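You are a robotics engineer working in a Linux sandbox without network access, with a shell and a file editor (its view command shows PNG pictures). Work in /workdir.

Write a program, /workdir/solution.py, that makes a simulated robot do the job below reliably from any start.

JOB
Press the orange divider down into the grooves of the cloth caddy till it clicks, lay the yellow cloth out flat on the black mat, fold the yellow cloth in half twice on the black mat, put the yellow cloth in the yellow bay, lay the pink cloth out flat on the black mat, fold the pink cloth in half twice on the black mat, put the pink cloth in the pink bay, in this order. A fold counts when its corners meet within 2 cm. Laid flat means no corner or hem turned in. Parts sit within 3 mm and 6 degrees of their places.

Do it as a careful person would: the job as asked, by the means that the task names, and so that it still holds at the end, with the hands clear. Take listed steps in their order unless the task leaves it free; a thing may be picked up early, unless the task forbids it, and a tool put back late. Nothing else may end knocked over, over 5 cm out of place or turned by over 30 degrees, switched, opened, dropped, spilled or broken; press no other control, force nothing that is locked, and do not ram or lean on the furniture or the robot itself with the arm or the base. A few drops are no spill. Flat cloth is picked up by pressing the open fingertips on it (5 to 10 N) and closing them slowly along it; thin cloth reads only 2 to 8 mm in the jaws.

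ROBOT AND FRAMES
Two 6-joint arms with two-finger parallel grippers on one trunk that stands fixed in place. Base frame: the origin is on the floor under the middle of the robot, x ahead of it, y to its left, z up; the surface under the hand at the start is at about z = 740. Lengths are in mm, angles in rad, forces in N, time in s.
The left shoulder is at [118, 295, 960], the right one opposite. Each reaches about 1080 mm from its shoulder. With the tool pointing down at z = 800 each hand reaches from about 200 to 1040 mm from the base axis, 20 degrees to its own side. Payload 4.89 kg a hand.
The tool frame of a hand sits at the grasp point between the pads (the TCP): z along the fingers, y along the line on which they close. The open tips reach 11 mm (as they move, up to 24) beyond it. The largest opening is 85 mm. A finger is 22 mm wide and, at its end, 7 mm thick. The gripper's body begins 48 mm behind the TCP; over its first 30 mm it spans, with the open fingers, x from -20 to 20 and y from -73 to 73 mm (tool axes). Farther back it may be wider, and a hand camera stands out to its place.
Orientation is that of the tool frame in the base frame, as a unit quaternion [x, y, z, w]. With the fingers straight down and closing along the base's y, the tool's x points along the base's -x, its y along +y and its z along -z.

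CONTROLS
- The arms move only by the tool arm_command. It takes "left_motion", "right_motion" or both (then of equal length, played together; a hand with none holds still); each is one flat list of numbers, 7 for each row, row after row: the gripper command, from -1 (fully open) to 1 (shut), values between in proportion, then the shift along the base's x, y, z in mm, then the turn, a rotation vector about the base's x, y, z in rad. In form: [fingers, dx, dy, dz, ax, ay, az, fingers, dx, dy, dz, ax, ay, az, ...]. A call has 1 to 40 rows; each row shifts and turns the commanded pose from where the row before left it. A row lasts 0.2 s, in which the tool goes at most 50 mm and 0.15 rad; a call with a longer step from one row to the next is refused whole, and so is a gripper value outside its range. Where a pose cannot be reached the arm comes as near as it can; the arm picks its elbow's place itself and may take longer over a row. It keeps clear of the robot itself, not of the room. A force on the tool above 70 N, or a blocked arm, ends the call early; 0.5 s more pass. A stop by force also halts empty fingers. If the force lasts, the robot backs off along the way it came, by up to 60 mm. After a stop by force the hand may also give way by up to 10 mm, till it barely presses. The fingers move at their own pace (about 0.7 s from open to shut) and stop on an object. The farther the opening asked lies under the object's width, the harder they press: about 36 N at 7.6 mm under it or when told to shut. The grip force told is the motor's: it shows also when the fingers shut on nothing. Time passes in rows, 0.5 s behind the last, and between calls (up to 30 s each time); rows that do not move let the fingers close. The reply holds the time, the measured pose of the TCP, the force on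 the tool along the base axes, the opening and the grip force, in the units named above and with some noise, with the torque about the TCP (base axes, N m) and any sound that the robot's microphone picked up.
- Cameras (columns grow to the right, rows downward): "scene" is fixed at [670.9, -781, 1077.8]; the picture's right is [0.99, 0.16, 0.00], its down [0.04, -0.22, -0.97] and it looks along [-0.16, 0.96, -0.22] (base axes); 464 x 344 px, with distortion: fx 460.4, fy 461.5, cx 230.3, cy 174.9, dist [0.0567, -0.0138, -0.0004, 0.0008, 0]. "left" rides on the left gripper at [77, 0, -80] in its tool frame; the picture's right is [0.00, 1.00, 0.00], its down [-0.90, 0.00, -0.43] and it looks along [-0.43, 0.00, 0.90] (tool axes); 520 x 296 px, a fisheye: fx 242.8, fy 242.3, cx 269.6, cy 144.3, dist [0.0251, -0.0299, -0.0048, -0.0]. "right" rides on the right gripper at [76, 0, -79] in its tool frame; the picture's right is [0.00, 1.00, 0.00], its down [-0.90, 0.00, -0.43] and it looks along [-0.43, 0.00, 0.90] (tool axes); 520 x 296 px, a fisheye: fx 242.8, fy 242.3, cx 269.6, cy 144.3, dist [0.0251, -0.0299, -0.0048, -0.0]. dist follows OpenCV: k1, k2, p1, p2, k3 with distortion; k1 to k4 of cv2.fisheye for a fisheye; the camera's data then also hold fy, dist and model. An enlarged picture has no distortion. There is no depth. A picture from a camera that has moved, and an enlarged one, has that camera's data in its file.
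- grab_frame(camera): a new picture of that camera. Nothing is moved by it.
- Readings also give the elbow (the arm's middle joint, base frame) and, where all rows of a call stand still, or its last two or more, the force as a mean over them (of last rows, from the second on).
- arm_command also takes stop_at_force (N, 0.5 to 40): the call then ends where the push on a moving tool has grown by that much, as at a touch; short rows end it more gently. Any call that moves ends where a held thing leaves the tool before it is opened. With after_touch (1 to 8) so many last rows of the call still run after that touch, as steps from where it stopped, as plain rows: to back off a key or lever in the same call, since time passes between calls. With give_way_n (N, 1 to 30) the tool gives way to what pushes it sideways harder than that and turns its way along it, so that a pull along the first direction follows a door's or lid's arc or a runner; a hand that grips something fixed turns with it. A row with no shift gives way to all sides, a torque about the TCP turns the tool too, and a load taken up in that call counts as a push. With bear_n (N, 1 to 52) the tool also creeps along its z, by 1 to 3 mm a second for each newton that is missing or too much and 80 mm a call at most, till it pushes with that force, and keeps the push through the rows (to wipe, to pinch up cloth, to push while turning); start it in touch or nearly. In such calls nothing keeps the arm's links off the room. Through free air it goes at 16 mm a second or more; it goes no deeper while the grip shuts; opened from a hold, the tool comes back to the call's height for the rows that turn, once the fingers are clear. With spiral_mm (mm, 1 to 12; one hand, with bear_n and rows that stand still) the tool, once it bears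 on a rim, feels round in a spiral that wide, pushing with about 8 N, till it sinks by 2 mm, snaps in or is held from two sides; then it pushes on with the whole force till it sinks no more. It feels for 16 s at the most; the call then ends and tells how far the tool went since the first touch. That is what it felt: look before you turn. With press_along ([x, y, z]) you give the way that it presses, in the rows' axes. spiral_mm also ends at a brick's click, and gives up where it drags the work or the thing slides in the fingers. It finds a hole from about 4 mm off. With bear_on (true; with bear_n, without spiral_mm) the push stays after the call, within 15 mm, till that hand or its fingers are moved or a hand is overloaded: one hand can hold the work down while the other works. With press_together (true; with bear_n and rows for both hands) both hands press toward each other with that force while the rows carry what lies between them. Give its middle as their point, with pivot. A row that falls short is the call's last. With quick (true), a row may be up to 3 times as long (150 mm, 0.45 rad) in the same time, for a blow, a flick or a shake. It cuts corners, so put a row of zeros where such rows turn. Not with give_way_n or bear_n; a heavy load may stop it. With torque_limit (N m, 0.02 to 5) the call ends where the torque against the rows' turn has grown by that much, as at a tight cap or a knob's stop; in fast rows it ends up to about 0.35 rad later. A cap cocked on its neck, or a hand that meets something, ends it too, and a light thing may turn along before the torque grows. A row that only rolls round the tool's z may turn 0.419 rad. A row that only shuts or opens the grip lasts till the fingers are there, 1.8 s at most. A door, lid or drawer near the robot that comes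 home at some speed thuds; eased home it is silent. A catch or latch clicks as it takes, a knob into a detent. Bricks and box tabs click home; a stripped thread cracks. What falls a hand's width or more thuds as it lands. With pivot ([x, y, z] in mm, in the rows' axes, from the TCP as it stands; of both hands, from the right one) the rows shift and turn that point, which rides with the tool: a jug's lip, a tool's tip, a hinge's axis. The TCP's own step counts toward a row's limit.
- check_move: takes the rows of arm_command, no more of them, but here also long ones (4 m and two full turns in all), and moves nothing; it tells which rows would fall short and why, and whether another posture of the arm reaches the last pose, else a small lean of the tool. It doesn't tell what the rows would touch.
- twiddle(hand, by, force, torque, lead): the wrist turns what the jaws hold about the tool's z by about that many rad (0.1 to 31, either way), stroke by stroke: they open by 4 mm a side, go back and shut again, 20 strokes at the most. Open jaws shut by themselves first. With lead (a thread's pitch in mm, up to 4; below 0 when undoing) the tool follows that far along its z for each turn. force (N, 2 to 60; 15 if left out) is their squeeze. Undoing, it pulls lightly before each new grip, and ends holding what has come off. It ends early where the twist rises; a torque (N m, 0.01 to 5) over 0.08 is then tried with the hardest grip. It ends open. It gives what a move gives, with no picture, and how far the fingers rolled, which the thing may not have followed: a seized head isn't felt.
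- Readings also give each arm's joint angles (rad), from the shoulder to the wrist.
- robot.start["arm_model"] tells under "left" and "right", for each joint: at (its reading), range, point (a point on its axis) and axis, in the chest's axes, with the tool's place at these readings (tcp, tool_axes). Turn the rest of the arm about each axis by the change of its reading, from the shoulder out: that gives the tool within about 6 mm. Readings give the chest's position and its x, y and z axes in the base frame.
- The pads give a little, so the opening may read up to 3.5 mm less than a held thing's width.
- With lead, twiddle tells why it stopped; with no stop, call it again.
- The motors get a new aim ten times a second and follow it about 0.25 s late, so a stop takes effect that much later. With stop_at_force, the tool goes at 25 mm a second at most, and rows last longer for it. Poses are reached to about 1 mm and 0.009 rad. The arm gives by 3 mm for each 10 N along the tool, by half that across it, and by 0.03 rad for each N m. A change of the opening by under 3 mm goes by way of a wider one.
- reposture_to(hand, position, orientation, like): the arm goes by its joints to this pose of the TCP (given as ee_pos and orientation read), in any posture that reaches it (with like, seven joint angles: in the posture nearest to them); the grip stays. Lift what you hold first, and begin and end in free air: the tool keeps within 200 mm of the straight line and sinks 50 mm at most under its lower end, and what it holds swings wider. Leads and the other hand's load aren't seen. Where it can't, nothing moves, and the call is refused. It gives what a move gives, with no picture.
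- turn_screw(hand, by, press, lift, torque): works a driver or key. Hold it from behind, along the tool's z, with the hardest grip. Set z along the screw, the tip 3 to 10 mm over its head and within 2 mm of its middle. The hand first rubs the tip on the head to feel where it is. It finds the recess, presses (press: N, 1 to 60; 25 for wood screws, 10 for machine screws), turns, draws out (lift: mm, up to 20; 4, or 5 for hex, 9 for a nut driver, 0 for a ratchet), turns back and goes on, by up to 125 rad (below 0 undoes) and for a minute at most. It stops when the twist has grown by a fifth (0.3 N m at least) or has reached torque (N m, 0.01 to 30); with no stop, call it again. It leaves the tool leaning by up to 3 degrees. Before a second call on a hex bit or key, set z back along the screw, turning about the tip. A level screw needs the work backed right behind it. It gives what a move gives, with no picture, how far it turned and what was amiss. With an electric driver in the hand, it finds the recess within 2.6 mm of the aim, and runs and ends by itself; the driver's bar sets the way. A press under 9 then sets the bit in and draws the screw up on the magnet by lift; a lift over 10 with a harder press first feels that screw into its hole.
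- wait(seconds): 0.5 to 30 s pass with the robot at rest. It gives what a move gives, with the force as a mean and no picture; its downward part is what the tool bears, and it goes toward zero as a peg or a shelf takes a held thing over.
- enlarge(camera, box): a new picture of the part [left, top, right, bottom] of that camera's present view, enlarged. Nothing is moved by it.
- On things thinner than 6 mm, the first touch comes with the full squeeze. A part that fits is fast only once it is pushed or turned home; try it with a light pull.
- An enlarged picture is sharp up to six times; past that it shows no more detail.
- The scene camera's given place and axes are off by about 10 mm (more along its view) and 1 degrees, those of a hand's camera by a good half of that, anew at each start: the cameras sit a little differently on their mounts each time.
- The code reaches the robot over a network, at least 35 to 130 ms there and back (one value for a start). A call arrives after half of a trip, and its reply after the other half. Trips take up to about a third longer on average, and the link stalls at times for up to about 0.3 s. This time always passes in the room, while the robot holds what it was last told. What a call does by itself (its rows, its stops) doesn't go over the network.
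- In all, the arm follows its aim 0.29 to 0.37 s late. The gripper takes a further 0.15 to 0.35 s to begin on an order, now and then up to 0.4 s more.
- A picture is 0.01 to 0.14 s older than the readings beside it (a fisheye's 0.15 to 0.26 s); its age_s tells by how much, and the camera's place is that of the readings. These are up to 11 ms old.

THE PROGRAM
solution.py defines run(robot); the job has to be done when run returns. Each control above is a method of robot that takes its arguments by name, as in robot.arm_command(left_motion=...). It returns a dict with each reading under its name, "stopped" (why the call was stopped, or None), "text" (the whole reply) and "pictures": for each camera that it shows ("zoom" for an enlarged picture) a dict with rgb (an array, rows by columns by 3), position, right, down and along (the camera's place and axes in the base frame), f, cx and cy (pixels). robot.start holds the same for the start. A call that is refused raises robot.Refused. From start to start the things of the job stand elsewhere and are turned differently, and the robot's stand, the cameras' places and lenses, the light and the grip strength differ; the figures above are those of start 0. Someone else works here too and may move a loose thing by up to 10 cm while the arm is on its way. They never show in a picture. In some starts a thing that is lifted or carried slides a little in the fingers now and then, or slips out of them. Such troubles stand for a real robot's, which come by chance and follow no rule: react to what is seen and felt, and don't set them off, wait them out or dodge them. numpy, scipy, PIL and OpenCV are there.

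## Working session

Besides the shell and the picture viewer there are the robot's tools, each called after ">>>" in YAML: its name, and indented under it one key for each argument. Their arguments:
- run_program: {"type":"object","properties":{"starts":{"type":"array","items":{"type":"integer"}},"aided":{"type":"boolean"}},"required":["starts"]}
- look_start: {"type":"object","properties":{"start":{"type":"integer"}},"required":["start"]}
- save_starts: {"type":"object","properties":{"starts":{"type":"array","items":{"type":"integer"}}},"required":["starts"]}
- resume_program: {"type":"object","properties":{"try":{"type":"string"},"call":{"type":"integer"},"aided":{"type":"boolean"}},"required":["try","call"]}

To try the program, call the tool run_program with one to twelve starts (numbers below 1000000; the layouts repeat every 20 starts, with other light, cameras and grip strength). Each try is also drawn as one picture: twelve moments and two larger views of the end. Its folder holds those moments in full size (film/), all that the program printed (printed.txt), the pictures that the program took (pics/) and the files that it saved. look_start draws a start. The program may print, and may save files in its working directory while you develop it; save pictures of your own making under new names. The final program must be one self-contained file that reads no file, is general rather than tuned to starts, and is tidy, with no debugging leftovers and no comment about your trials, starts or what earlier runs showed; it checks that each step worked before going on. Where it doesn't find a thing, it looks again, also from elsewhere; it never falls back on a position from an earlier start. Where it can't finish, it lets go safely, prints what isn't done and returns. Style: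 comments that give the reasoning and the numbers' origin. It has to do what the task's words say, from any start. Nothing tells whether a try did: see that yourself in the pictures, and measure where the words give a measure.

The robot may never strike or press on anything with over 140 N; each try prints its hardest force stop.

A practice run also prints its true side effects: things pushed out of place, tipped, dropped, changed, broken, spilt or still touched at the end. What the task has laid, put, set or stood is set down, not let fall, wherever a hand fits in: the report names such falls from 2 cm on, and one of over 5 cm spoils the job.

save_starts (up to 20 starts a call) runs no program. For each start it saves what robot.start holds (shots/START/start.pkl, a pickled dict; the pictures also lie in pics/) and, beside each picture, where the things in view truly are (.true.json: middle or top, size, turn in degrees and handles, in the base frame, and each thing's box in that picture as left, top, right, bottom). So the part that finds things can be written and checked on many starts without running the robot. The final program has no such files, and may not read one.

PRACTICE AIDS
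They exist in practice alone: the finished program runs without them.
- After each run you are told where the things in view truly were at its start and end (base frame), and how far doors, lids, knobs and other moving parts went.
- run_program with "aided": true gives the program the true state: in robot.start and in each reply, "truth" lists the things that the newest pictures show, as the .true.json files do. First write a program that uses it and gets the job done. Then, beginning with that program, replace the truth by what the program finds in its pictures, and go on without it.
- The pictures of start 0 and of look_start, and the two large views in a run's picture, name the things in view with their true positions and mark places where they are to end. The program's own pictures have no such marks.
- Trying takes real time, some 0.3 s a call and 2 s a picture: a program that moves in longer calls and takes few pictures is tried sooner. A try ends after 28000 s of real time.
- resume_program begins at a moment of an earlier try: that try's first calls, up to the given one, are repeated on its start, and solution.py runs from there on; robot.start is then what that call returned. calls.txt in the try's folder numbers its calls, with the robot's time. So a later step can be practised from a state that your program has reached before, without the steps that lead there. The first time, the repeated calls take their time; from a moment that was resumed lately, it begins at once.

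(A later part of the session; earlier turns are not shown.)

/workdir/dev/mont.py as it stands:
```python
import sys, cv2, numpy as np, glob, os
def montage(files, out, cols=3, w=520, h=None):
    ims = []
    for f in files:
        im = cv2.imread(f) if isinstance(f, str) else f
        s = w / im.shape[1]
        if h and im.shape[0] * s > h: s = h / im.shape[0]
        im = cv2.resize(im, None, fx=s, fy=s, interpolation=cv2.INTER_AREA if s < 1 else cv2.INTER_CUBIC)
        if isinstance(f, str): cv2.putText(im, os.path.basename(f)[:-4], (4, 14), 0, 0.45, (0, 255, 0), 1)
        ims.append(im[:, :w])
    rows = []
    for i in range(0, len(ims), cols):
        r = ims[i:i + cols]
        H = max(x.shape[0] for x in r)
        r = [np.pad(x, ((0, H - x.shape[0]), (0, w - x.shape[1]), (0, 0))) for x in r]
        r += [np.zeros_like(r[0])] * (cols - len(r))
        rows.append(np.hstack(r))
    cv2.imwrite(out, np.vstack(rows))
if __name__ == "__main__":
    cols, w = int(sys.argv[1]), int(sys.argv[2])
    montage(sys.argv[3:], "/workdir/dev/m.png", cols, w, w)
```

>>> run_program:
  starts: [0,1,2,3,4,5]
  aided: true

```text
start 0: the program ran to its end; ended at 24 s after 16 calls; force stops 0; side effects: none; picture: runs/004_start0/film.png
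truly, at the start (base frame, mm): handled divider middle [620.0, -181.0, 788.0], turned 3.0 degrees; yellow cloth middle [630.0, 671.0, 755.0], its own corners [[554.0, 775.0, 747.0], [554.0, 568.0, 744.0], [705.0, 582.0, 741.0], [712.0, 776.0, 741.0]], 36% lying open; black mat top [730.0, 330.0, 740.0], turned 90.0 degrees; yellow bay top [828.0, 0.0, 744.0], turned 90.0 degrees; pink cloth middle [831.0, 671.0, 754.0], its own corners [[723.0, 769.0, 743.0], [744.0, 578.0, 741.0], [887.0, 573.0, 741.0], [900.0, 764.0, 741.0]], 37% lying open; pink bay top [632.0, 0.0, 744.0], turned 90.0 degrees; cloth caddy middle [730.0, 0.0, 760.0], turned -90.0 degrees; divider stand middle [620.0, -181.0, 751.0], turned 3.0 degrees
truly, at the end (base frame, mm): handled divider middle [620.0, -181.0, 788.0], turned 3.0 degrees; yellow cloth middle [630.0, 671.0, 755.0], its own corners [[554.0, 775.0, 747.0], [554.0, 568.0, 744.0], [705.0, 582.0, 741.0], [712.0, 776.0, 741.0]], 36% lying open; black mat top [730.0, 330.0, 740.0], turned 90.0 degrees; yellow bay top [828.0, 0.0, 744.0], turned 90.0 degrees; pink cloth middle [831.0, 670.0, 754.0], its own corners [[723.0, 770.0, 743.0], [745.0, 572.0, 741.0], [887.0, 573.0, 741.0], [900.0, 764.0, 741.0]], 38% lying open; pink bay top [632.0, 0.0, 744.0], turned 90.0 degrees; cloth caddy middle [730.0, 0.0, 760.0], turned -90.0 degrees; divider stand middle [620.0, -181.0, 751.0], turned 3.0 degrees
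variant 20 30 0 1797946676.905024
  [2.8s real 2.6] left n=10 p=[757.6, 591.7, 828.1] F=[-0.3, -0.1, -0.2] w=29.8 g=0.1 stop= T=[-0.05, 0.01, 0.02] 
  [4.1s real 1.4] left n=3 p=[758.5, 591.4, 770.7] F=[-0.1, -0.6, 0.1] w=29.8 g=0.1 stop= T=[0.04, -0.03, 0.0] 
  [5.9s real 4.0] left n=8 p=[759.9, 590.5, 765.2] F=[-0.5, 0.3, 0.5] w=29.8 g=0.0 stop=stopped in row 6 (left hand): the force on the tool changed  T=[0.02, -0.04, 0.0] 
  [7.0s real 3.5] left n=2 p=[759.9, 590.6, 764.9] F=[-0.8, 0.4, 6.0] w=29.8 g=0.1 stop= T=[-0.03, 0.0, 0.02] 
   TRUE pink cloth [[723, 769, 743], [745, 578, 741], [887, 573, 741], [900, 764, 741]] top 796.0 open 0.37 {'centre': [831.0, 671.0, 754.0]}
  [15.1s real 26.5] left n=8 p=[759.9, 590.4, 765.3] F=[0.7, 0.9, 5.6] w=0.0 g=17.7 stop= T=[0.02, -0.05, -0.02] 
   TRUE pink cloth [[723, 770, 743], [745, 574, 741], [887, 573, 741], [900, 764, 741]] top 796.0 open 0.37 {'centre': [831.0, 670.0, 754.0]}
  [16.7s real 3.7] left n=4 p=[757.4, 590.8, 797.2] F=[0.6, -0.5, 0.2] w=0.0 g=17.2 stop= T=[0.0, 0.02, 0.02] 
   TRUE pink cloth [[723, 770, 743], [745, 572, 741], [887, 573, 741], [900, 764, 741]] top 796.0 open 0.38 {'centre': [831.0, 670.0, 754.0]}
  [18.5s real 1.9] left n=5 p=[759.2, 491.5, 800.6] F=[0.5, 0.0, 0.3] w=0.0 g=17.3 stop= T=[0.02, 0.01, 0.03] 
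   TRUE pink cloth [[723, 770, 743], [745, 572, 741], [887, 573, 741], [900, 764, 741]] top 796.0 open 0.38 {'centre': [831.0, 670.0, 754.0]}
  [20.5s real 2.1] left n=5 p=[758.6, 461.8, 767.9] F=[0.5, -0.4, 0.2] w=0.0 g=17.3 stop= T=[-0.03, -0.01, 0.0] 
  [22.0s real 1.3] left n=1 p=[758.6, 461.8, 767.9] F=[-0.7, -0.5, -0.9] w=40.1 g=0.1 stop= T=[0.0, 0.0, -0.02] 
  [23.5s real 1.2] left n=4 p=[758.8, 461.5, 798.5] F=[0.0, 0.0, 0.1] w=40.1 g=0.1 stop= T=[0.01, 0.01, 0.01] 
   TRUE pink cloth [[723, 770, 743], [745, 572, 741], [887, 573, 741], [900, 764, 741]] top 796.0 open 0.38 {'centre': [831.0, 670.0, 754.0]}
end 1797946733.4062257

start 1: the program ran to its end; ended at 18 s after 16 calls; force stops 0; side effects: none; picture: runs/004_start1/film.png
truly, at the start (base frame, mm): handled divider middle [673.0, -190.0, 788.0], turned 20.0 degrees; yellow cloth middle [630.0, 671.0, 755.0], its own corners [[554.0, 775.0, 747.0], [554.0, 568.0, 744.0], [705.0, 582.0, 741.0], [712.0, 776.0, 741.0]], 36% lying open; black mat top [730.0, 330.0, 740.0], turned 90.0 degrees; yellow bay top [828.0, 0.0, 744.0], turned 90.0 degrees; pink cloth middle [831.0, 671.0, 754.0], its own corners [[723.0, 769.0, 743.0], [744.0, 578.0, 741.0], [887.0, 573.0, 741.0], [900.0, 764.0, 741.0]], 37% lying open; pink bay top [632.0, 0.0, 744.0], turned 90.0 degrees; cloth caddy middle [730.0, 0.0, 760.0], turned -90.0 degrees; divider stand middle [673.0, -190.0, 751.0], turned 20.0 degrees; silicone spacer middle [380.0, -305.0, 749.0], turned -90.0 degrees
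truly, at the end (base frame, mm): handled divider middle [673.0, -190.0, 788.0], turned 20.0 degrees; yellow cloth middle [630.0, 671.0, 755.0], its own corners [[554.0, 775.0, 747.0], [554.0, 568.0, 744.0], [705.0, 582.0, 741.0], [712.0, 776.0, 741.0]], 36% lying open; black mat top [730.0, 330.0, 740.0], turned 90.0 degrees; yellow bay top [828.0, 0.0, 744.0], turned 90.0 degrees; pink cloth middle [830.0, 670.0, 754.0], its own corners [[723.0, 771.0, 743.0], [741.0, 572.0, 741.0], [887.0, 573.0, 741.0], [900.0, 764.0, 741.0]], 38% lying open; pink bay top [632.0, 0.0, 744.0], turned 90.0 degrees; cloth caddy middle [730.0, 0.0, 760.0], turned -90.0 degrees; divider stand middle [673.0, -190.0, 751.0], turned 20.0 degrees; silicone spacer middle [380.0, -305.0, 749.0], turned -90.0 degrees
variant 12 30 0 1797946687.8313963
  [2.1s real 2.1] left n=7 p=[752.4, 585.4, 828.7] F=[0.1, 0.4, 0.3] w=29.6 g=0.0 stop= T=[0.02, 0.04, 0.01] 
  [3.4s real 1.4] left n=3 p=[753.6, 586.2, 770.0] F=[-0.3, 0.6, -0.9] w=29.6 g=0.0 stop= T=[0.0, -0.05, 0.01] 
  [5.0s real 3.3] left n=8 p=[752.9, 586.1, 765.3] F=[-0.2, 0.8, 1.3] w=29.6 g=0.0 stop=stopped in row 5 (left hand): the force on the tool changed  T=[-0.03, 0.01, -0.03] 
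  [6.1s real 4.1] left n=2 p=[753.2, 586.2, 764.9] F=[-1.9, -0.5, 7.8] w=29.9 g=0.6 stop= T=[0.07, -0.05, -0.02] 
   TRUE pink cloth [[723, 769, 743], [745, 579, 741], [887, 573, 741], [900, 764, 741]] top 796.0 open 0.37 {'centre': [831.0, 671.0, 754.0]}
  [10.1s real 14.0] left n=8 p=[753.4, 586.7, 765.5] F=[-0.2, -0.7, 6.6] w=0.0 g=24.7 stop= T=[0.05, -0.04, 0.0] 
   TRUE pink cloth [[723, 771, 743], [743, 578, 741], [887, 573, 741], [900, 764, 741]] top 795.0 open 0.37 {'centre': [830.0, 670.0, 754.0]}
  [11.7s real 4.2] left n=4 p=[752.8, 585.9, 796.0] F=[-0.8, -0.4, 0.5] w=0.0 g=25.0 stop= T=[0.02, -0.01, 0.01] 
   TRUE pink cloth [[723, 771, 743], [741, 572, 741], [887, 573, 741], [900, 764, 741]] top 795.0 open 0.38 {'centre': [830.0, 670.0, 754.0]}
  [13.4s real 1.7] left n=5 p=[753.0, 485.6, 800.2] F=[0.3, -0.1, -0.2] w=0.0 g=25.1 stop= T=[0.01, -0.02, -0.02] 
   TRUE pink cloth [[723, 771, 743], [741, 572, 741], [887, 573, 741], [900, 764, 741]] top 795.0 open 0.38 {'centre': [830.0, 670.0, 754.0]}
  [15.2s real 1.8] left n=5 p=[753.1, 456.0, 768.8] F=[-0.5, -0.5, -1.5] w=0.0 g=24.8 stop= T=[0.0, -0.01, 0.0] 
  [16.7s real 1.5] left n=1 p=[753.1, 455.9, 768.7] F=[0.0, 0.3, -0.1] w=39.8 g=0.0 stop= T=[-0.02, 0.0, 0.01] 
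  [18.2s real 1.3] left n=4 p=[751.8, 455.8, 800.0] F=[0.0, 0.2, -0.3] w=39.8 g=0.0 stop= T=[0.01, 0.0, -0.01] 
   TRUE pink cloth [[723, 771, 743], [741, 572, 741], [887, 573, 741], [900, 764, 741]] top 795.0 open 0.38 {'centre': [830.0, 670.0, 754.0]}
end 1797946731.5731645

start 2: the program ran to its end; ended at 25 s after 16 calls; force stops 0; side effects: none; picture: runs/004_start2/film.png
truly, at the start (base frame, mm): handled divider middle [620.0, -191.0, 788.0], turned 12.0 degrees; yellow cloth middle [630.0, 671.0, 755.0], its own corners [[554.0, 775.0, 747.0], [554.0, 568.0, 744.0], [705.0, 582.0, 741.0], [712.0, 776.0, 741.0]], 36% lying open; black mat top [730.0, 330.0, 740.0], turned 90.0 degrees; yellow bay top [828.0, 0.0, 744.0], turned 90.0 degrees; pink cloth middle [831.0, 671.0, 754.0], its own corners [[723.0, 769.0, 743.0], [744.0, 578.0, 741.0], [887.0, 573.0, 741.0], [900.0, 764.0, 741.0]], 37% lying open; pink bay top [632.0, 0.0, 744.0], turned 90.0 degrees; cloth caddy middle [730.0, 0.0, 760.0], turned -90.0 degrees; divider stand middle [620.0, -191.0, 751.0], turned 12.0 degrees; silicone spacer middle [380.0, -305.0, 749.0], turned -90.0 degrees
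truly, at the end (base frame, mm): handled divider middle [620.0, -191.0, 788.0], turned 12.0 degrees; yellow cloth middle [630.0, 670.0, 755.0], its own corners [[554.0, 775.0, 747.0], [554.0, 568.0, 744.0], [705.0, 582.0, 741.0], [722.0, 754.0, 741.0]], 35% lying open; black mat top [730.0, 330.0, 740.0], turned 90.0 degrees; yellow bay top [828.0, 0.0, 744.0], turned 90.0 degrees; pink cloth middle [823.0, 615.0, 752.0], its own corners [[702.0, 721.0, 762.0], [744.0, 443.0, 741.0], [919.0, 520.0, 741.0], [906.0, 764.0, 741.0]], 60% lying open; pink bay top [632.0, 0.0, 744.0], turned 90.0 degrees; cloth caddy middle [730.0, 0.0, 760.0], turned -90.0 degrees; divider stand middle [620.0, -191.0, 751.0], turned 12.0 degrees; silicone spacer middle [380.0, -305.0, 749.0], turned -90.0 degrees
variant 28 40 0 1797946680.7728136
  [3.5s real 2.9] left n=10 p=[764.4, 596.4, 831.2] F=[-0.1, 0.1, 0.4] w=40.1 g=0.2 stop= T=[-0.03, -0.01, -0.05] 
  [5.8s real 4.9] left n=4 p=[764.8, 596.8, 770.4] F=[0.3, 0.1, 0.3] w=40.1 g=0.0 stop= T=[0.03, -0.02, -0.01] 
  [7.4s real 4.7] left n=8 p=[764.7, 596.9, 764.3] F=[-0.8, 0.0, 0.5] w=40.1 g=0.1 stop=stopped in row 5 (left hand): the force on the tool changed  T=[-0.01, -0.01, 0.01] 
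  [8.5s real 3.2] left n=2 p=[764.9, 596.8, 763.9] F=[-1.9, -1.4, 7.3] w=40.1 g=1.1 stop= T=[0.0, -0.02, 0.01] 
   TRUE pink cloth [[723, 769, 743], [745, 578, 741], [887, 573, 741], [900, 764, 741]] top 796.0 open 0.37 {'centre': [831.0, 671.0, 754.0]}
  [16.6s real 32.6] left n=11 p=[765.5, 596.5, 765.5] F=[0.7, 0.4, 5.8] w=2.6 g=5.0 stop= T=[0.03, -0.04, 0.02] 
   TRUE pink cloth [[723, 770, 743], [750, 572, 744], [887, 573, 741], [900, 764, 741]] top 795.0 open 0.37 {'centre': [831.0, 670.0, 754.0]}
  [18.1s real 5.6] left n=4 p=[765.2, 597.7, 796.4] F=[-0.9, -0.2, 0.1] w=2.6 g=3.8 stop= T=[0.0, -0.02, -0.01] 
   TRUE pink cloth [[723, 772, 743], [750, 573, 774], [887, 573, 741], [900, 764, 741]] top 795.0 open 0.37 {'centre': [831.0, 669.0, 755.0]}
  [20.1s real 7.5] left n=6 p=[763.9, 496.8, 799.7] F=[0.0, -0.7, 0.0] w=2.6 g=3.9 stop= T=[-0.02, 0.02, 0.0] 
   TRUE pink cloth [[704, 750, 745], [749, 472, 777], [902, 554, 741], [904, 764, 741]] top 788.0 open 0.5 {'centre': [822.0, 639.0, 756.0]}
  [21.9s real 6.3] left n=5 p=[764.1, 466.6, 768.4] F=[0.1, 0.4, 1.1] w=2.6 g=3.1 stop= T=[0.03, -0.01, 0.0] 
  [23.4s real 3.4] left n=1 p=[764.0, 466.6, 768.5] F=[0.8, 0.4, -0.3] w=39.7 g=0.1 stop= T=[-0.01, 0.0, 0.01] 
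  [24.9s real 1.8] left n=4 p=[764.7, 465.8, 800.6] F=[-1.7, -0.5, -0.5] w=39.7 g=0.0 stop= T=[0.01, 0.0, -0.05] 
   TRUE pink cloth [[702, 721, 762], [744, 443, 741], [919, 520, 741], [906, 764, 741]] top 785.0 open 0.6 {'centre': [823.0, 615.0, 752.0]}
end 1797946762.0015004

start 3: the program ran to its end; ended at 22 s after 16 calls; force stops 0; side effects: none; picture: runs/004_start3/film.png
truly, at the start (base frame, mm): handled divider middle [780.0, -194.0, 788.0], turned 11.0 degrees; yellow cloth middle [630.0, 671.0, 755.0], its own corners [[554.0, 775.0, 747.0], [553.0, 568.0, 744.0], [705.0, 582.0, 741.0], [712.0, 776.0, 741.0]], 36% lying open; black mat top [730.0, 330.0, 740.0], turned 90.0 degrees; yellow bay top [828.0, 0.0, 744.0], turned 90.0 degrees; pink cloth middle [831.0, 671.0, 754.0], its own corners [[723.0, 769.0, 743.0], [744.0, 579.0, 741.0], [886.0, 574.0, 741.0], [900.0, 764.0, 741.0]], 37% lying open; pink bay top [632.0, 0.0, 744.0], turned 90.0 degrees; cloth caddy middle [730.0, 0.0, 760.0], turned -90.0 degrees; divider stand middle [780.0, -194.0, 751.0], turned 11.0 degrees
truly, at the end (base frame, mm): handled divider middle [780.0, -194.0, 788.0], turned 11.0 degrees; yellow cloth middle [630.0, 671.0, 755.0], its own corners [[554.0, 775.0, 747.0], [553.0, 568.0, 744.0], [705.0, 582.0, 741.0], [712.0, 776.0, 741.0]], 36% lying open; black mat top [730.0, 330.0, 740.0], turned 90.0 degrees; yellow bay top [828.0, 0.0, 744.0], turned 90.0 degrees; pink cloth middle [831.0, 671.0, 754.0], its own corners [[723.0, 770.0, 743.0], [745.0, 573.0, 741.0], [886.0, 574.0, 741.0], [900.0, 764.0, 741.0]], 38% lying open; pink bay top [632.0, 0.0, 744.0], turned 90.0 degrees; cloth caddy middle [730.0, 0.0, 760.0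], turned -90.0 degrees; divider stand middle [780.0, -194.0, 751.0], turned 11.0 degrees
variant 20 20 0 1797946677.6768847
  [3.4s real 3.2] left n=8 p=[758.7, 593.0, 829.0] F=[-0.7, -0.1, -0.5] w=19.8 g=0.1 stop= T=[0.01, -0.01, 0.0] 
  [5.0s real 1.6] left n=3 p=[758.2, 591.6, 770.6] F=[0.5, 0.2, -0.5] w=19.8 g=0.0 stop= T=[0.0, 0.03, -0.01] 
  [6.7s real 3.5] left n=8 p=[759.5, 590.8, 765.9] F=[0.2, 0.4, 1.4] w=19.8 g=0.0 stop=stopped in row 6 (left hand): the force on the tool changed  T=[-0.02, -0.04, 0.02] 
  [7.9s real 4.3] left n=2 p=[759.8, 591.1, 765.8] F=[-1.7, -0.2, 7.2] w=19.8 g=0.6 stop= T=[0.0, 0.04, 0.0] 
   TRUE pink cloth [[723, 769, 743], [745, 579, 741], [886, 574, 741], [900, 764, 741]] top 796.0 open 0.37 {'centre': [831.0, 671.0, 754.0]}
  [11.9s real 13.4] left n=6 p=[759.6, 591.2, 765.6] F=[0.3, 0.5, 7.2] w=0.1 g=24.7 stop= T=[0.0, -0.01, 0.03] 
   TRUE pink cloth [[723, 770, 743], [745, 575, 741], [886, 574, 741], [900, 764, 741]] top 796.0 open 0.37 {'centre': [831.0, 671.0, 754.0]}
  [14.5s real 4.5] left n=4 p=[758.7, 590.1, 795.6] F=[-0.9, -0.5, 0.0] w=0.1 g=24.7 stop= T=[0.01, 0.0, -0.03] 
   TRUE pink cloth [[723, 770, 743], [745, 573, 741], [886, 574, 741], [900, 764, 741]] top 796.0 open 0.38 {'centre': [831.0, 671.0, 754.0]}
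  [16.5s real 1.8] left n=5 p=[759.2, 492.1, 800.4] F=[0.4, 0.0, 0.2] w=0.1 g=25.1 stop= T=[0.02, 0.02, -0.04] 
   TRUE pink cloth [[723, 770, 743], [745, 573, 741], [886, 574, 741], [900, 764, 741]] top 796.0 open 0.38 {'centre': [831.0, 671.0, 754.0]}
  [18.6s real 1.9] left n=5 p=[757.8, 461.1, 768.0] F=[0.1, 0.1, -0.3] w=0.1 g=24.5 stop= T=[-0.01, 0.0, -0.02] 
  [20.2s real 1.6] left n=1 p=[757.8, 461.2, 767.9] F=[-0.4, -0.2, -0.6] w=40.2 g=0.0 stop= T=[-0.01, 0.02, 0.01] 
  [21.8s real 1.6] left n=4 p=[759.4, 461.6, 799.9] F=[0.1, 0.6, -0.1] w=40.2 g=0.0 stop= T=[0.0, 0.01, 0.01] 
   TRUE pink cloth [[723, 770, 743], [745, 573, 741], [886, 574, 741], [900, 764, 741]] top 796.0 open 0.38 {'centre': [831.0, 671.0, 754.0]}
end 1797946724.1122627

start 4: the program ran to its end; ended at 24 s after 16 calls; force stops 0; side effects: none; picture: runs/004_start4/film.png
truly, at the start (base frame, mm): handled divider middle [726.0, -195.0, 788.0], turned -13.0 degrees; yellow cloth middle [630.0, 671.0, 755.0], its own corners [[554.0, 775.0, 747.0], [554.0, 568.0, 744.0], [705.0, 582.0, 741.0], [712.0, 776.0, 741.0]], 36% lying open; black mat top [730.0, 330.0, 740.0], turned 90.0 degrees; yellow bay top [828.0, 0.0, 744.0], turned 90.0 degrees; pink cloth middle [831.0, 671.0, 754.0], its own corners [[723.0, 769.0, 743.0], [744.0, 578.0, 741.0], [887.0, 573.0, 741.0], [900.0, 764.0, 741.0]], 37% lying open; pink bay top [632.0, 0.0, 744.0], turned 90.0 degrees; cloth caddy middle [730.0, 0.0, 760.0], turned -90.0 degrees
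truly, at the end (base frame, mm): handled divider middle [726.0, -195.0, 788.0], turned -13.0 degrees; yellow cloth middle [630.0, 670.0, 755.0], its own corners [[554.0, 775.0, 747.0], [554.0, 568.0, 744.0], [705.0, 582.0, 741.0], [720.0, 759.0, 741.0]], 35% lying open; black mat top [730.0, 330.0, 740.0], turned 90.0 degrees; yellow bay top [828.0, 0.0, 744.0], turned 90.0 degrees; pink cloth middle [819.0, 616.0, 752.0], its own corners [[707.0, 737.0, 745.0], [748.0, 449.0, 741.0], [911.0, 524.0, 741.0], [905.0, 764.0, 741.0]], 61% lying open; pink bay top [632.0, 0.0, 744.0], turned 90.0 degrees; cloth caddy middle [730.0, 0.0, 760.0], turned -90.0 degrees
variant 12 30 -1.5707963267948966 1797946686.0645778
  [2.7s real 2.9] left n=10 p=[754.5, 584.9, 830.9] F=[0.4, 0.4, 0.4] w=30.3 g=0.1 stop= T=[0.0, 0.02, -0.01] 
  [4.2s real 1.8] left n=4 p=[752.0, 586.3, 769.8] F=[-0.6, -0.6, -0.5] w=30.2 g=0.1 stop= T=[0.0, 0.03, 0.02] 
  [5.9s real 3.5] left n=8 p=[752.2, 586.6, 765.5] F=[-1.0, -0.1, 1.5] w=30.2 g=0.1 stop=stopped in row 5 (left hand): the force on the tool changed  T=[0.02, -0.01, -0.04] 
  [7.0s real 3.9] left n=2 p=[751.9, 586.4, 765.0] F=[-0.2, -0.6, 7.7] w=30.3 g=0.5 stop= T=[0.09, -0.12, -0.02] 
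   TRUE pink cloth [[723, 769, 743], [744, 579, 742], [887, 573, 741], [900, 764, 741]] top 796.0 open 0.37 {'centre': [831.0, 671.0, 754.0]}
  [15.8s real 29.7] left n=8 p=[752.3, 587.4, 765.8] F=[1.1, 0.5, 6.1] w=2.1 g=28.9 stop= T=[0.03, -0.01, 0.02] 
   TRUE pink cloth [[723, 769, 743], [752, 587, 741], [887, 573, 741], [900, 764, 741]] top 795.0 open 0.39 {'centre': [830.0, 670.0, 754.0]}
  [17.4s real 5.4] left n=4 p=[753.3, 585.9, 796.8] F=[0.1, -0.1, -0.3] w=2.1 g=28.8 stop= T=[0.01, 0.0, 0.0] 
   TRUE pink cloth [[723, 769, 743], [753, 586, 772], [887, 573, 741], [900, 764, 741]] top 794.0 open 0.39 {'centre': [830.0, 669.0, 755.0]}
  [19.2s real 6.0] left n=5 p=[751.9, 486.3, 799.2] F=[0.6, -0.3, 0.1] w=2.1 g=28.9 stop= T=[0.0, 0.05, -0.01] 
   TRUE pink cloth [[709, 763, 744], [751, 486, 775], [905, 553, 741], [904, 764, 741]] top 788.0 open 0.56 {'centre': [822.0, 638.0, 756.0]}
  [21.1s real 6.2] left n=5 p=[752.4, 455.0, 767.5] F=[-0.1, 0.6, -0.6] w=2.1 g=28.5 stop= T=[-0.04, -0.04, 0.0] 
  [22.4s real 3.6] left n=1 p=[752.5, 455.0, 767.5] F=[0.7, 1.0, 0.1] w=40.0 g=0.1 stop= T=[-0.03, -0.03, 0.02] 
  [24.0s real 2.6] left n=4 p=[753.3, 456.4, 800.4] F=[-0.9, -0.3, -0.2] w=40.0 g=0.1 stop= T=[-0.01, -0.01, -0.01] 
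   TRUE pink cloth [[707, 737, 745], [748, 449, 741], [911, 524, 741], [905, 764, 741]] top 786.0 open 0.61 {'centre': [819.0, 616.0, 752.0]}
end 1797946760.730408

start 5: the program ran to its end; ended at 21 s after 16 calls; force stops 0; side effects: none; picture: runs/004_start5/film.png
truly, at the start (base frame, mm): handled divider middle [632.0, -184.0, 788.0], turned 22.0 degrees; yellow cloth middle [630.0, 671.0, 755.0], its own corners [[554.0, 775.0, 747.0], [554.0, 568.0, 744.0], [705.0, 582.0, 741.0], [712.0, 776.0, 741.0]], 36% lying open; black mat top [730.0, 330.0, 740.0], turned 90.0 degrees; yellow bay top [828.0, 0.0, 744.0], turned 90.0 degrees; pink cloth middle [831.0, 671.0, 754.0], its own corners [[723.0, 769.0, 743.0], [744.0, 578.0, 741.0], [887.0, 573.0, 741.0], [900.0, 764.0, 741.0]], 37% lying open; pink bay top [632.0, 0.0, 744.0], turned 90.0 degrees; cloth caddy middle [730.0, 0.0, 760.0], turned -90.0 degrees; divider stand middle [632.0, -184.0, 751.0], turned 22.0 degrees; silicone spacer middle [380.0, -305.0, 749.0], turned -90.0 degrees
truly, at the end (base frame, mm): handled divider middle [632.0, -184.0, 788.0], turned 22.0 degrees; yellow cloth middle [630.0, 670.0, 755.0], its own corners [[554.0, 775.0, 747.0], [554.0, 568.0, 744.0], [705.0, 582.0, 741.0], [719.0, 760.0, 741.0]], 34% lying open; black mat top [730.0, 330.0, 740.0], turned 90.0 degrees; yellow bay top [828.0, 0.0, 744.0], turned 90.0 degrees; pink cloth middle [823.0, 629.0, 753.0], its own corners [[704.0, 748.0, 746.0], [756.0, 454.0, 741.0], [910.0, 540.0, 741.0], [905.0, 764.0, 741.0]], 59% lying open; pink bay top [632.0, 0.0, 744.0], turned 90.0 degrees; cloth caddy middle [730.0, 0.0, 760.0], turned -90.0 degrees; divider stand middle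 [632.0, -184.0, 751.0], turned 22.0 degrees; silicone spacer middle [380.0, -305.0, 749.0], turned -90.0 degrees
variant 25 24 -1.5707963267948966 1797946681.0629117
  [3.6s real 3.8] left n=10 p=[761.1, 594.5, 829.2] F=[-0.4, 0.1, 0.9] w=23.9 g=0.1 stop= T=[-0.01, -0.02, 0.03] 
  [5.0s real 1.7] left n=3 p=[763.2, 595.1, 771.5] F=[-0.4, 0.3, -0.4] w=23.9 g=0.0 stop= T=[0.0, 0.03, -0.01] 
  [6.7s real 3.0] left n=9 p=[763.4, 595.1, 765.5] F=[0.0, -0.1, 1.0] w=23.9 g=0.0 stop=stopped in row 6 (left hand): the force on the tool changed  T=[0.0, 0.01, 0.01] 
  [7.8s real 3.6] left n=2 p=[763.6, 595.2, 765.2] F=[-1.9, -0.4, 7.3] w=24.4 g=0.6 stop= T=[-0.02, 0.03, -0.01] 
   TRUE pink cloth [[723, 769, 743], [744, 578, 741], [887, 573, 741], [900, 764, 741]] top 796.0 open 0.37 {'centre': [831.0, 671.0, 754.0]}
  [11.8s real 14.2] left n=7 p=[763.7, 595.3, 765.4] F=[-1.4, 0.1, 7.7] w=0.4 g=30.7 stop= T=[0.0, 0.04, -0.01] 
   TRUE pink cloth [[723, 769, 743], [753, 586, 741], [887, 573, 741], [900, 764, 741]] top 795.0 open 0.38 {'centre': [831.0, 670.0, 754.0]}
  [13.4s real 5.7] left n=4 p=[761.3, 594.3, 796.6] F=[0.1, 0.5, 0.6] w=0.4 g=30.9 stop= T=[0.0, 0.0, -0.03] 
   TRUE pink cloth [[723, 769, 743], [749, 586, 764], [887, 573, 741], [900, 764, 741]] top 795.0 open 0.38 {'centre': [830.0, 670.0, 755.0]}
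  [15.3s real 7.1] left n=5 p=[763.7, 494.9, 800.6] F=[0.0, -0.4, -0.3] w=0.4 g=30.8 stop= T=[0.0, 0.0, 0.0] 
   TRUE pink cloth [[712, 775, 743], [754, 487, 765], [908, 564, 741], [902, 764, 741]] top 790.0 open 0.54 {'centre': [825.0, 647.0, 755.0]}
  [17.2s real 6.2] left n=5 p=[762.3, 465.7, 768.7] F=[0.4, -0.6, -0.4] w=0.4 g=31.3 stop= T=[0.01, 0.0, -0.03] 
  [19.6s real 5.5] left n=1 p=[762.6, 464.8, 768.1] F=[-0.1, -0.4, 0.4] w=39.6 g=0.1 stop= T=[0.04, 0.0, -0.02] 
  [21.2s real 2.1] left n=4 p=[762.6, 464.6, 799.4] F=[-0.1, 0.7, -0.2] w=39.6 g=0.1 stop= T=[-0.01, -0.03, -0.05] 
   TRUE pink cloth [[704, 748, 746], [756, 454, 741], [910, 540, 741], [905, 764, 741]] top 787.0 open 0.59 {'centre': [823.0, 629.0, 753.0]}
end 1797946743.1529582
```

```bash
cd /workdir/dev; RS=$(ls -d ../runs/* | tail -6); for R in $RS; do echo $R; grep -E "variant|end|n=[5-9] " $R/printed.txt | cut -c1-120; done; python3 mont.py 5 300 $(for R in $RS; do ls $R/pics/*zoom.png; done)
```

```text
../runs/004_start0
variant 20 30 0 1797946676.905024
  [5.9s real 4.0] left n=8 p=[759.9, 590.5, 765.2] F=[-0.5, 0.3, 0.5] w=29.8 g=0.0 stop=stopped in row 6 (left hand): th
  [15.1s real 26.5] left n=8 p=[759.9, 590.4, 765.3] F=[0.7, 0.9, 5.6] w=0.0 g=17.7 stop= T=[0.02, -0.05, -0.02] 
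  [18.5s real 1.9] left n=5 p=[759.2, 491.5, 800.6] F=[0.5, 0.0, 0.3] w=0.0 g=17.3 stop= T=[0.02, 0.01, 0.03] 
  [20.5s real 2.1] left n=5 p=[758.6, 461.8, 767.9] F=[0.5, -0.4, 0.2] w=0.0 g=17.3 stop= T=[-0.03, -0.01, 0.0] 
end 1797946733.4062257
../runs/004_start1
variant 12 30 0 1797946687.8313963
  [2.1s real 2.1] left n=7 p=[752.4, 585.4, 828.7] F=[0.1, 0.4, 0.3] w=29.6 g=0.0 stop= T=[0.02, 0.04, 0.01] 
  [5.0s real 3.3] left n=8 p=[752.9, 586.1, 765.3] F=[-0.2, 0.8, 1.3] w=29.6 g=0.0 stop=stopped in row 5 (left hand): th
  [10.1s real 14.0] left n=8 p=[753.4, 586.7, 765.5] F=[-0.2, -0.7, 6.6] w=0.0 g=24.7 stop= T=[0.05, -0.04, 0.0] 
  [13.4s real 1.7] left n=5 p=[753.0, 485.6, 800.2] F=[0.3, -0.1, -0.2] w=0.0 g=25.1 stop= T=[0.01, -0.02, -0.02] 
  [15.2s real 1.8] left n=5 p=[753.1, 456.0, 768.8] F=[-0.5, -0.5, -1.5] w=0.0 g=24.8 stop= T=[0.0, -0.01, 0.0] 
end 1797946731.5731645
../runs/004_start2
variant 28 40 0 1797946680.7728136
  [7.4s real 4.7] left n=8 p=[764.7, 596.9, 764.3] F=[-0.8, 0.0, 0.5] w=40.1 g=0.1 stop=stopped in row 5 (left hand): th
  [20.1s real 7.5] left n=6 p=[763.9, 496.8, 799.7] F=[0.0, -0.7, 0.0] w=2.6 g=3.9 stop= T=[-0.02, 0.02, 0.0] 
  [21.9s real 6.3] left n=5 p=[764.1, 466.6, 768.4] F=[0.1, 0.4, 1.1] w=2.6 g=3.1 stop= T=[0.03, -0.01, 0.0] 
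end 1797946762.0015004
../runs/004_start3
variant 20 20 0 1797946677.6768847
  [3.4s real 3.2] left n=8 p=[758.7, 593.0, 829.0] F=[-0.7, -0.1, -0.5] w=19.8 g=0.1 stop= T=[0.01, -0.01, 0.0] 
  [6.7s real 3.5] left n=8 p=[759.5, 590.8, 765.9] F=[0.2, 0.4, 1.4] w=19.8 g=0.0 stop=stopped in row 6 (left hand): the
  [11.9s real 13.4] left n=6 p=[759.6, 591.2, 765.6] F=[0.3, 0.5, 7.2] w=0.1 g=24.7 stop= T=[0.0, -0.01, 0.03] 
  [16.5s real 1.8] left n=5 p=[759.2, 492.1, 800.4] F=[0.4, 0.0, 0.2] w=0.1 g=25.1 stop= T=[0.02, 0.02, -0.04] 
  [18.6s real 1.9] left n=5 p=[757.8, 461.1, 768.0] F=[0.1, 0.1, -0.3] w=0.1 g=24.5 stop= T=[-0.01, 0.0, -0.02] 
end 1797946724.1122627
../runs/004_start4
variant 12 30 -1.5707963267948966 1797946686.0645778
  [5.9s real 3.5] left n=8 p=[752.2, 586.6, 765.5] F=[-1.0, -0.1, 1.5] w=30.2 g=0.1 stop=stopped in row 5 (left hand): t
  [15.8s real 29.7] left n=8 p=[752.3, 587.4, 765.8] F=[1.1, 0.5, 6.1] w=2.1 g=28.9 stop= T=[0.03, -0.01, 0.02] 
  [19.2s real 6.0] left n=5 p=[751.9, 486.3, 799.2] F=[0.6, -0.3, 0.1] w=2.1 g=28.9 stop= T=[0.0, 0.05, -0.01] 
  [21.1s real 6.2] left n=5 p=[752.4, 455.0, 767.5] F=[-0.1, 0.6, -0.6] w=2.1 g=28.5 stop= T=[-0.04, -0.04, 0.0] 
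end 1797946760.730408
../runs/004_start5
variant 25 24 -1.5707963267948966 1797946681.0629117
  [6.7s real 3.0] left n=9 p=[763.4, 595.1, 765.5] F=[0.0, -0.1, 1.0] w=23.9 g=0.0 stop=stopped in row 6 (left hand): th
  [11.8s real 14.2] left n=7 p=[763.7, 595.3, 765.4] F=[-1.4, 0.1, 7.7] w=0.4 g=30.7 stop= T=[0.0, 0.04, -0.01] 
  [15.3s real 7.1] left n=5 p=[763.7, 494.9, 800.6] F=[0.0, -0.4, -0.3] w=0.4 g=30.8 stop= T=[0.0, 0.0, 0.0] 
  [17.2s real 6.2] left n=5 p=[762.3, 465.7, 768.7] F=[0.4, -0.6, -0.4] w=0.4 g=31.3 stop= T=[0.01, 0.0, -0.03] 
end 1797946743.1529582
```

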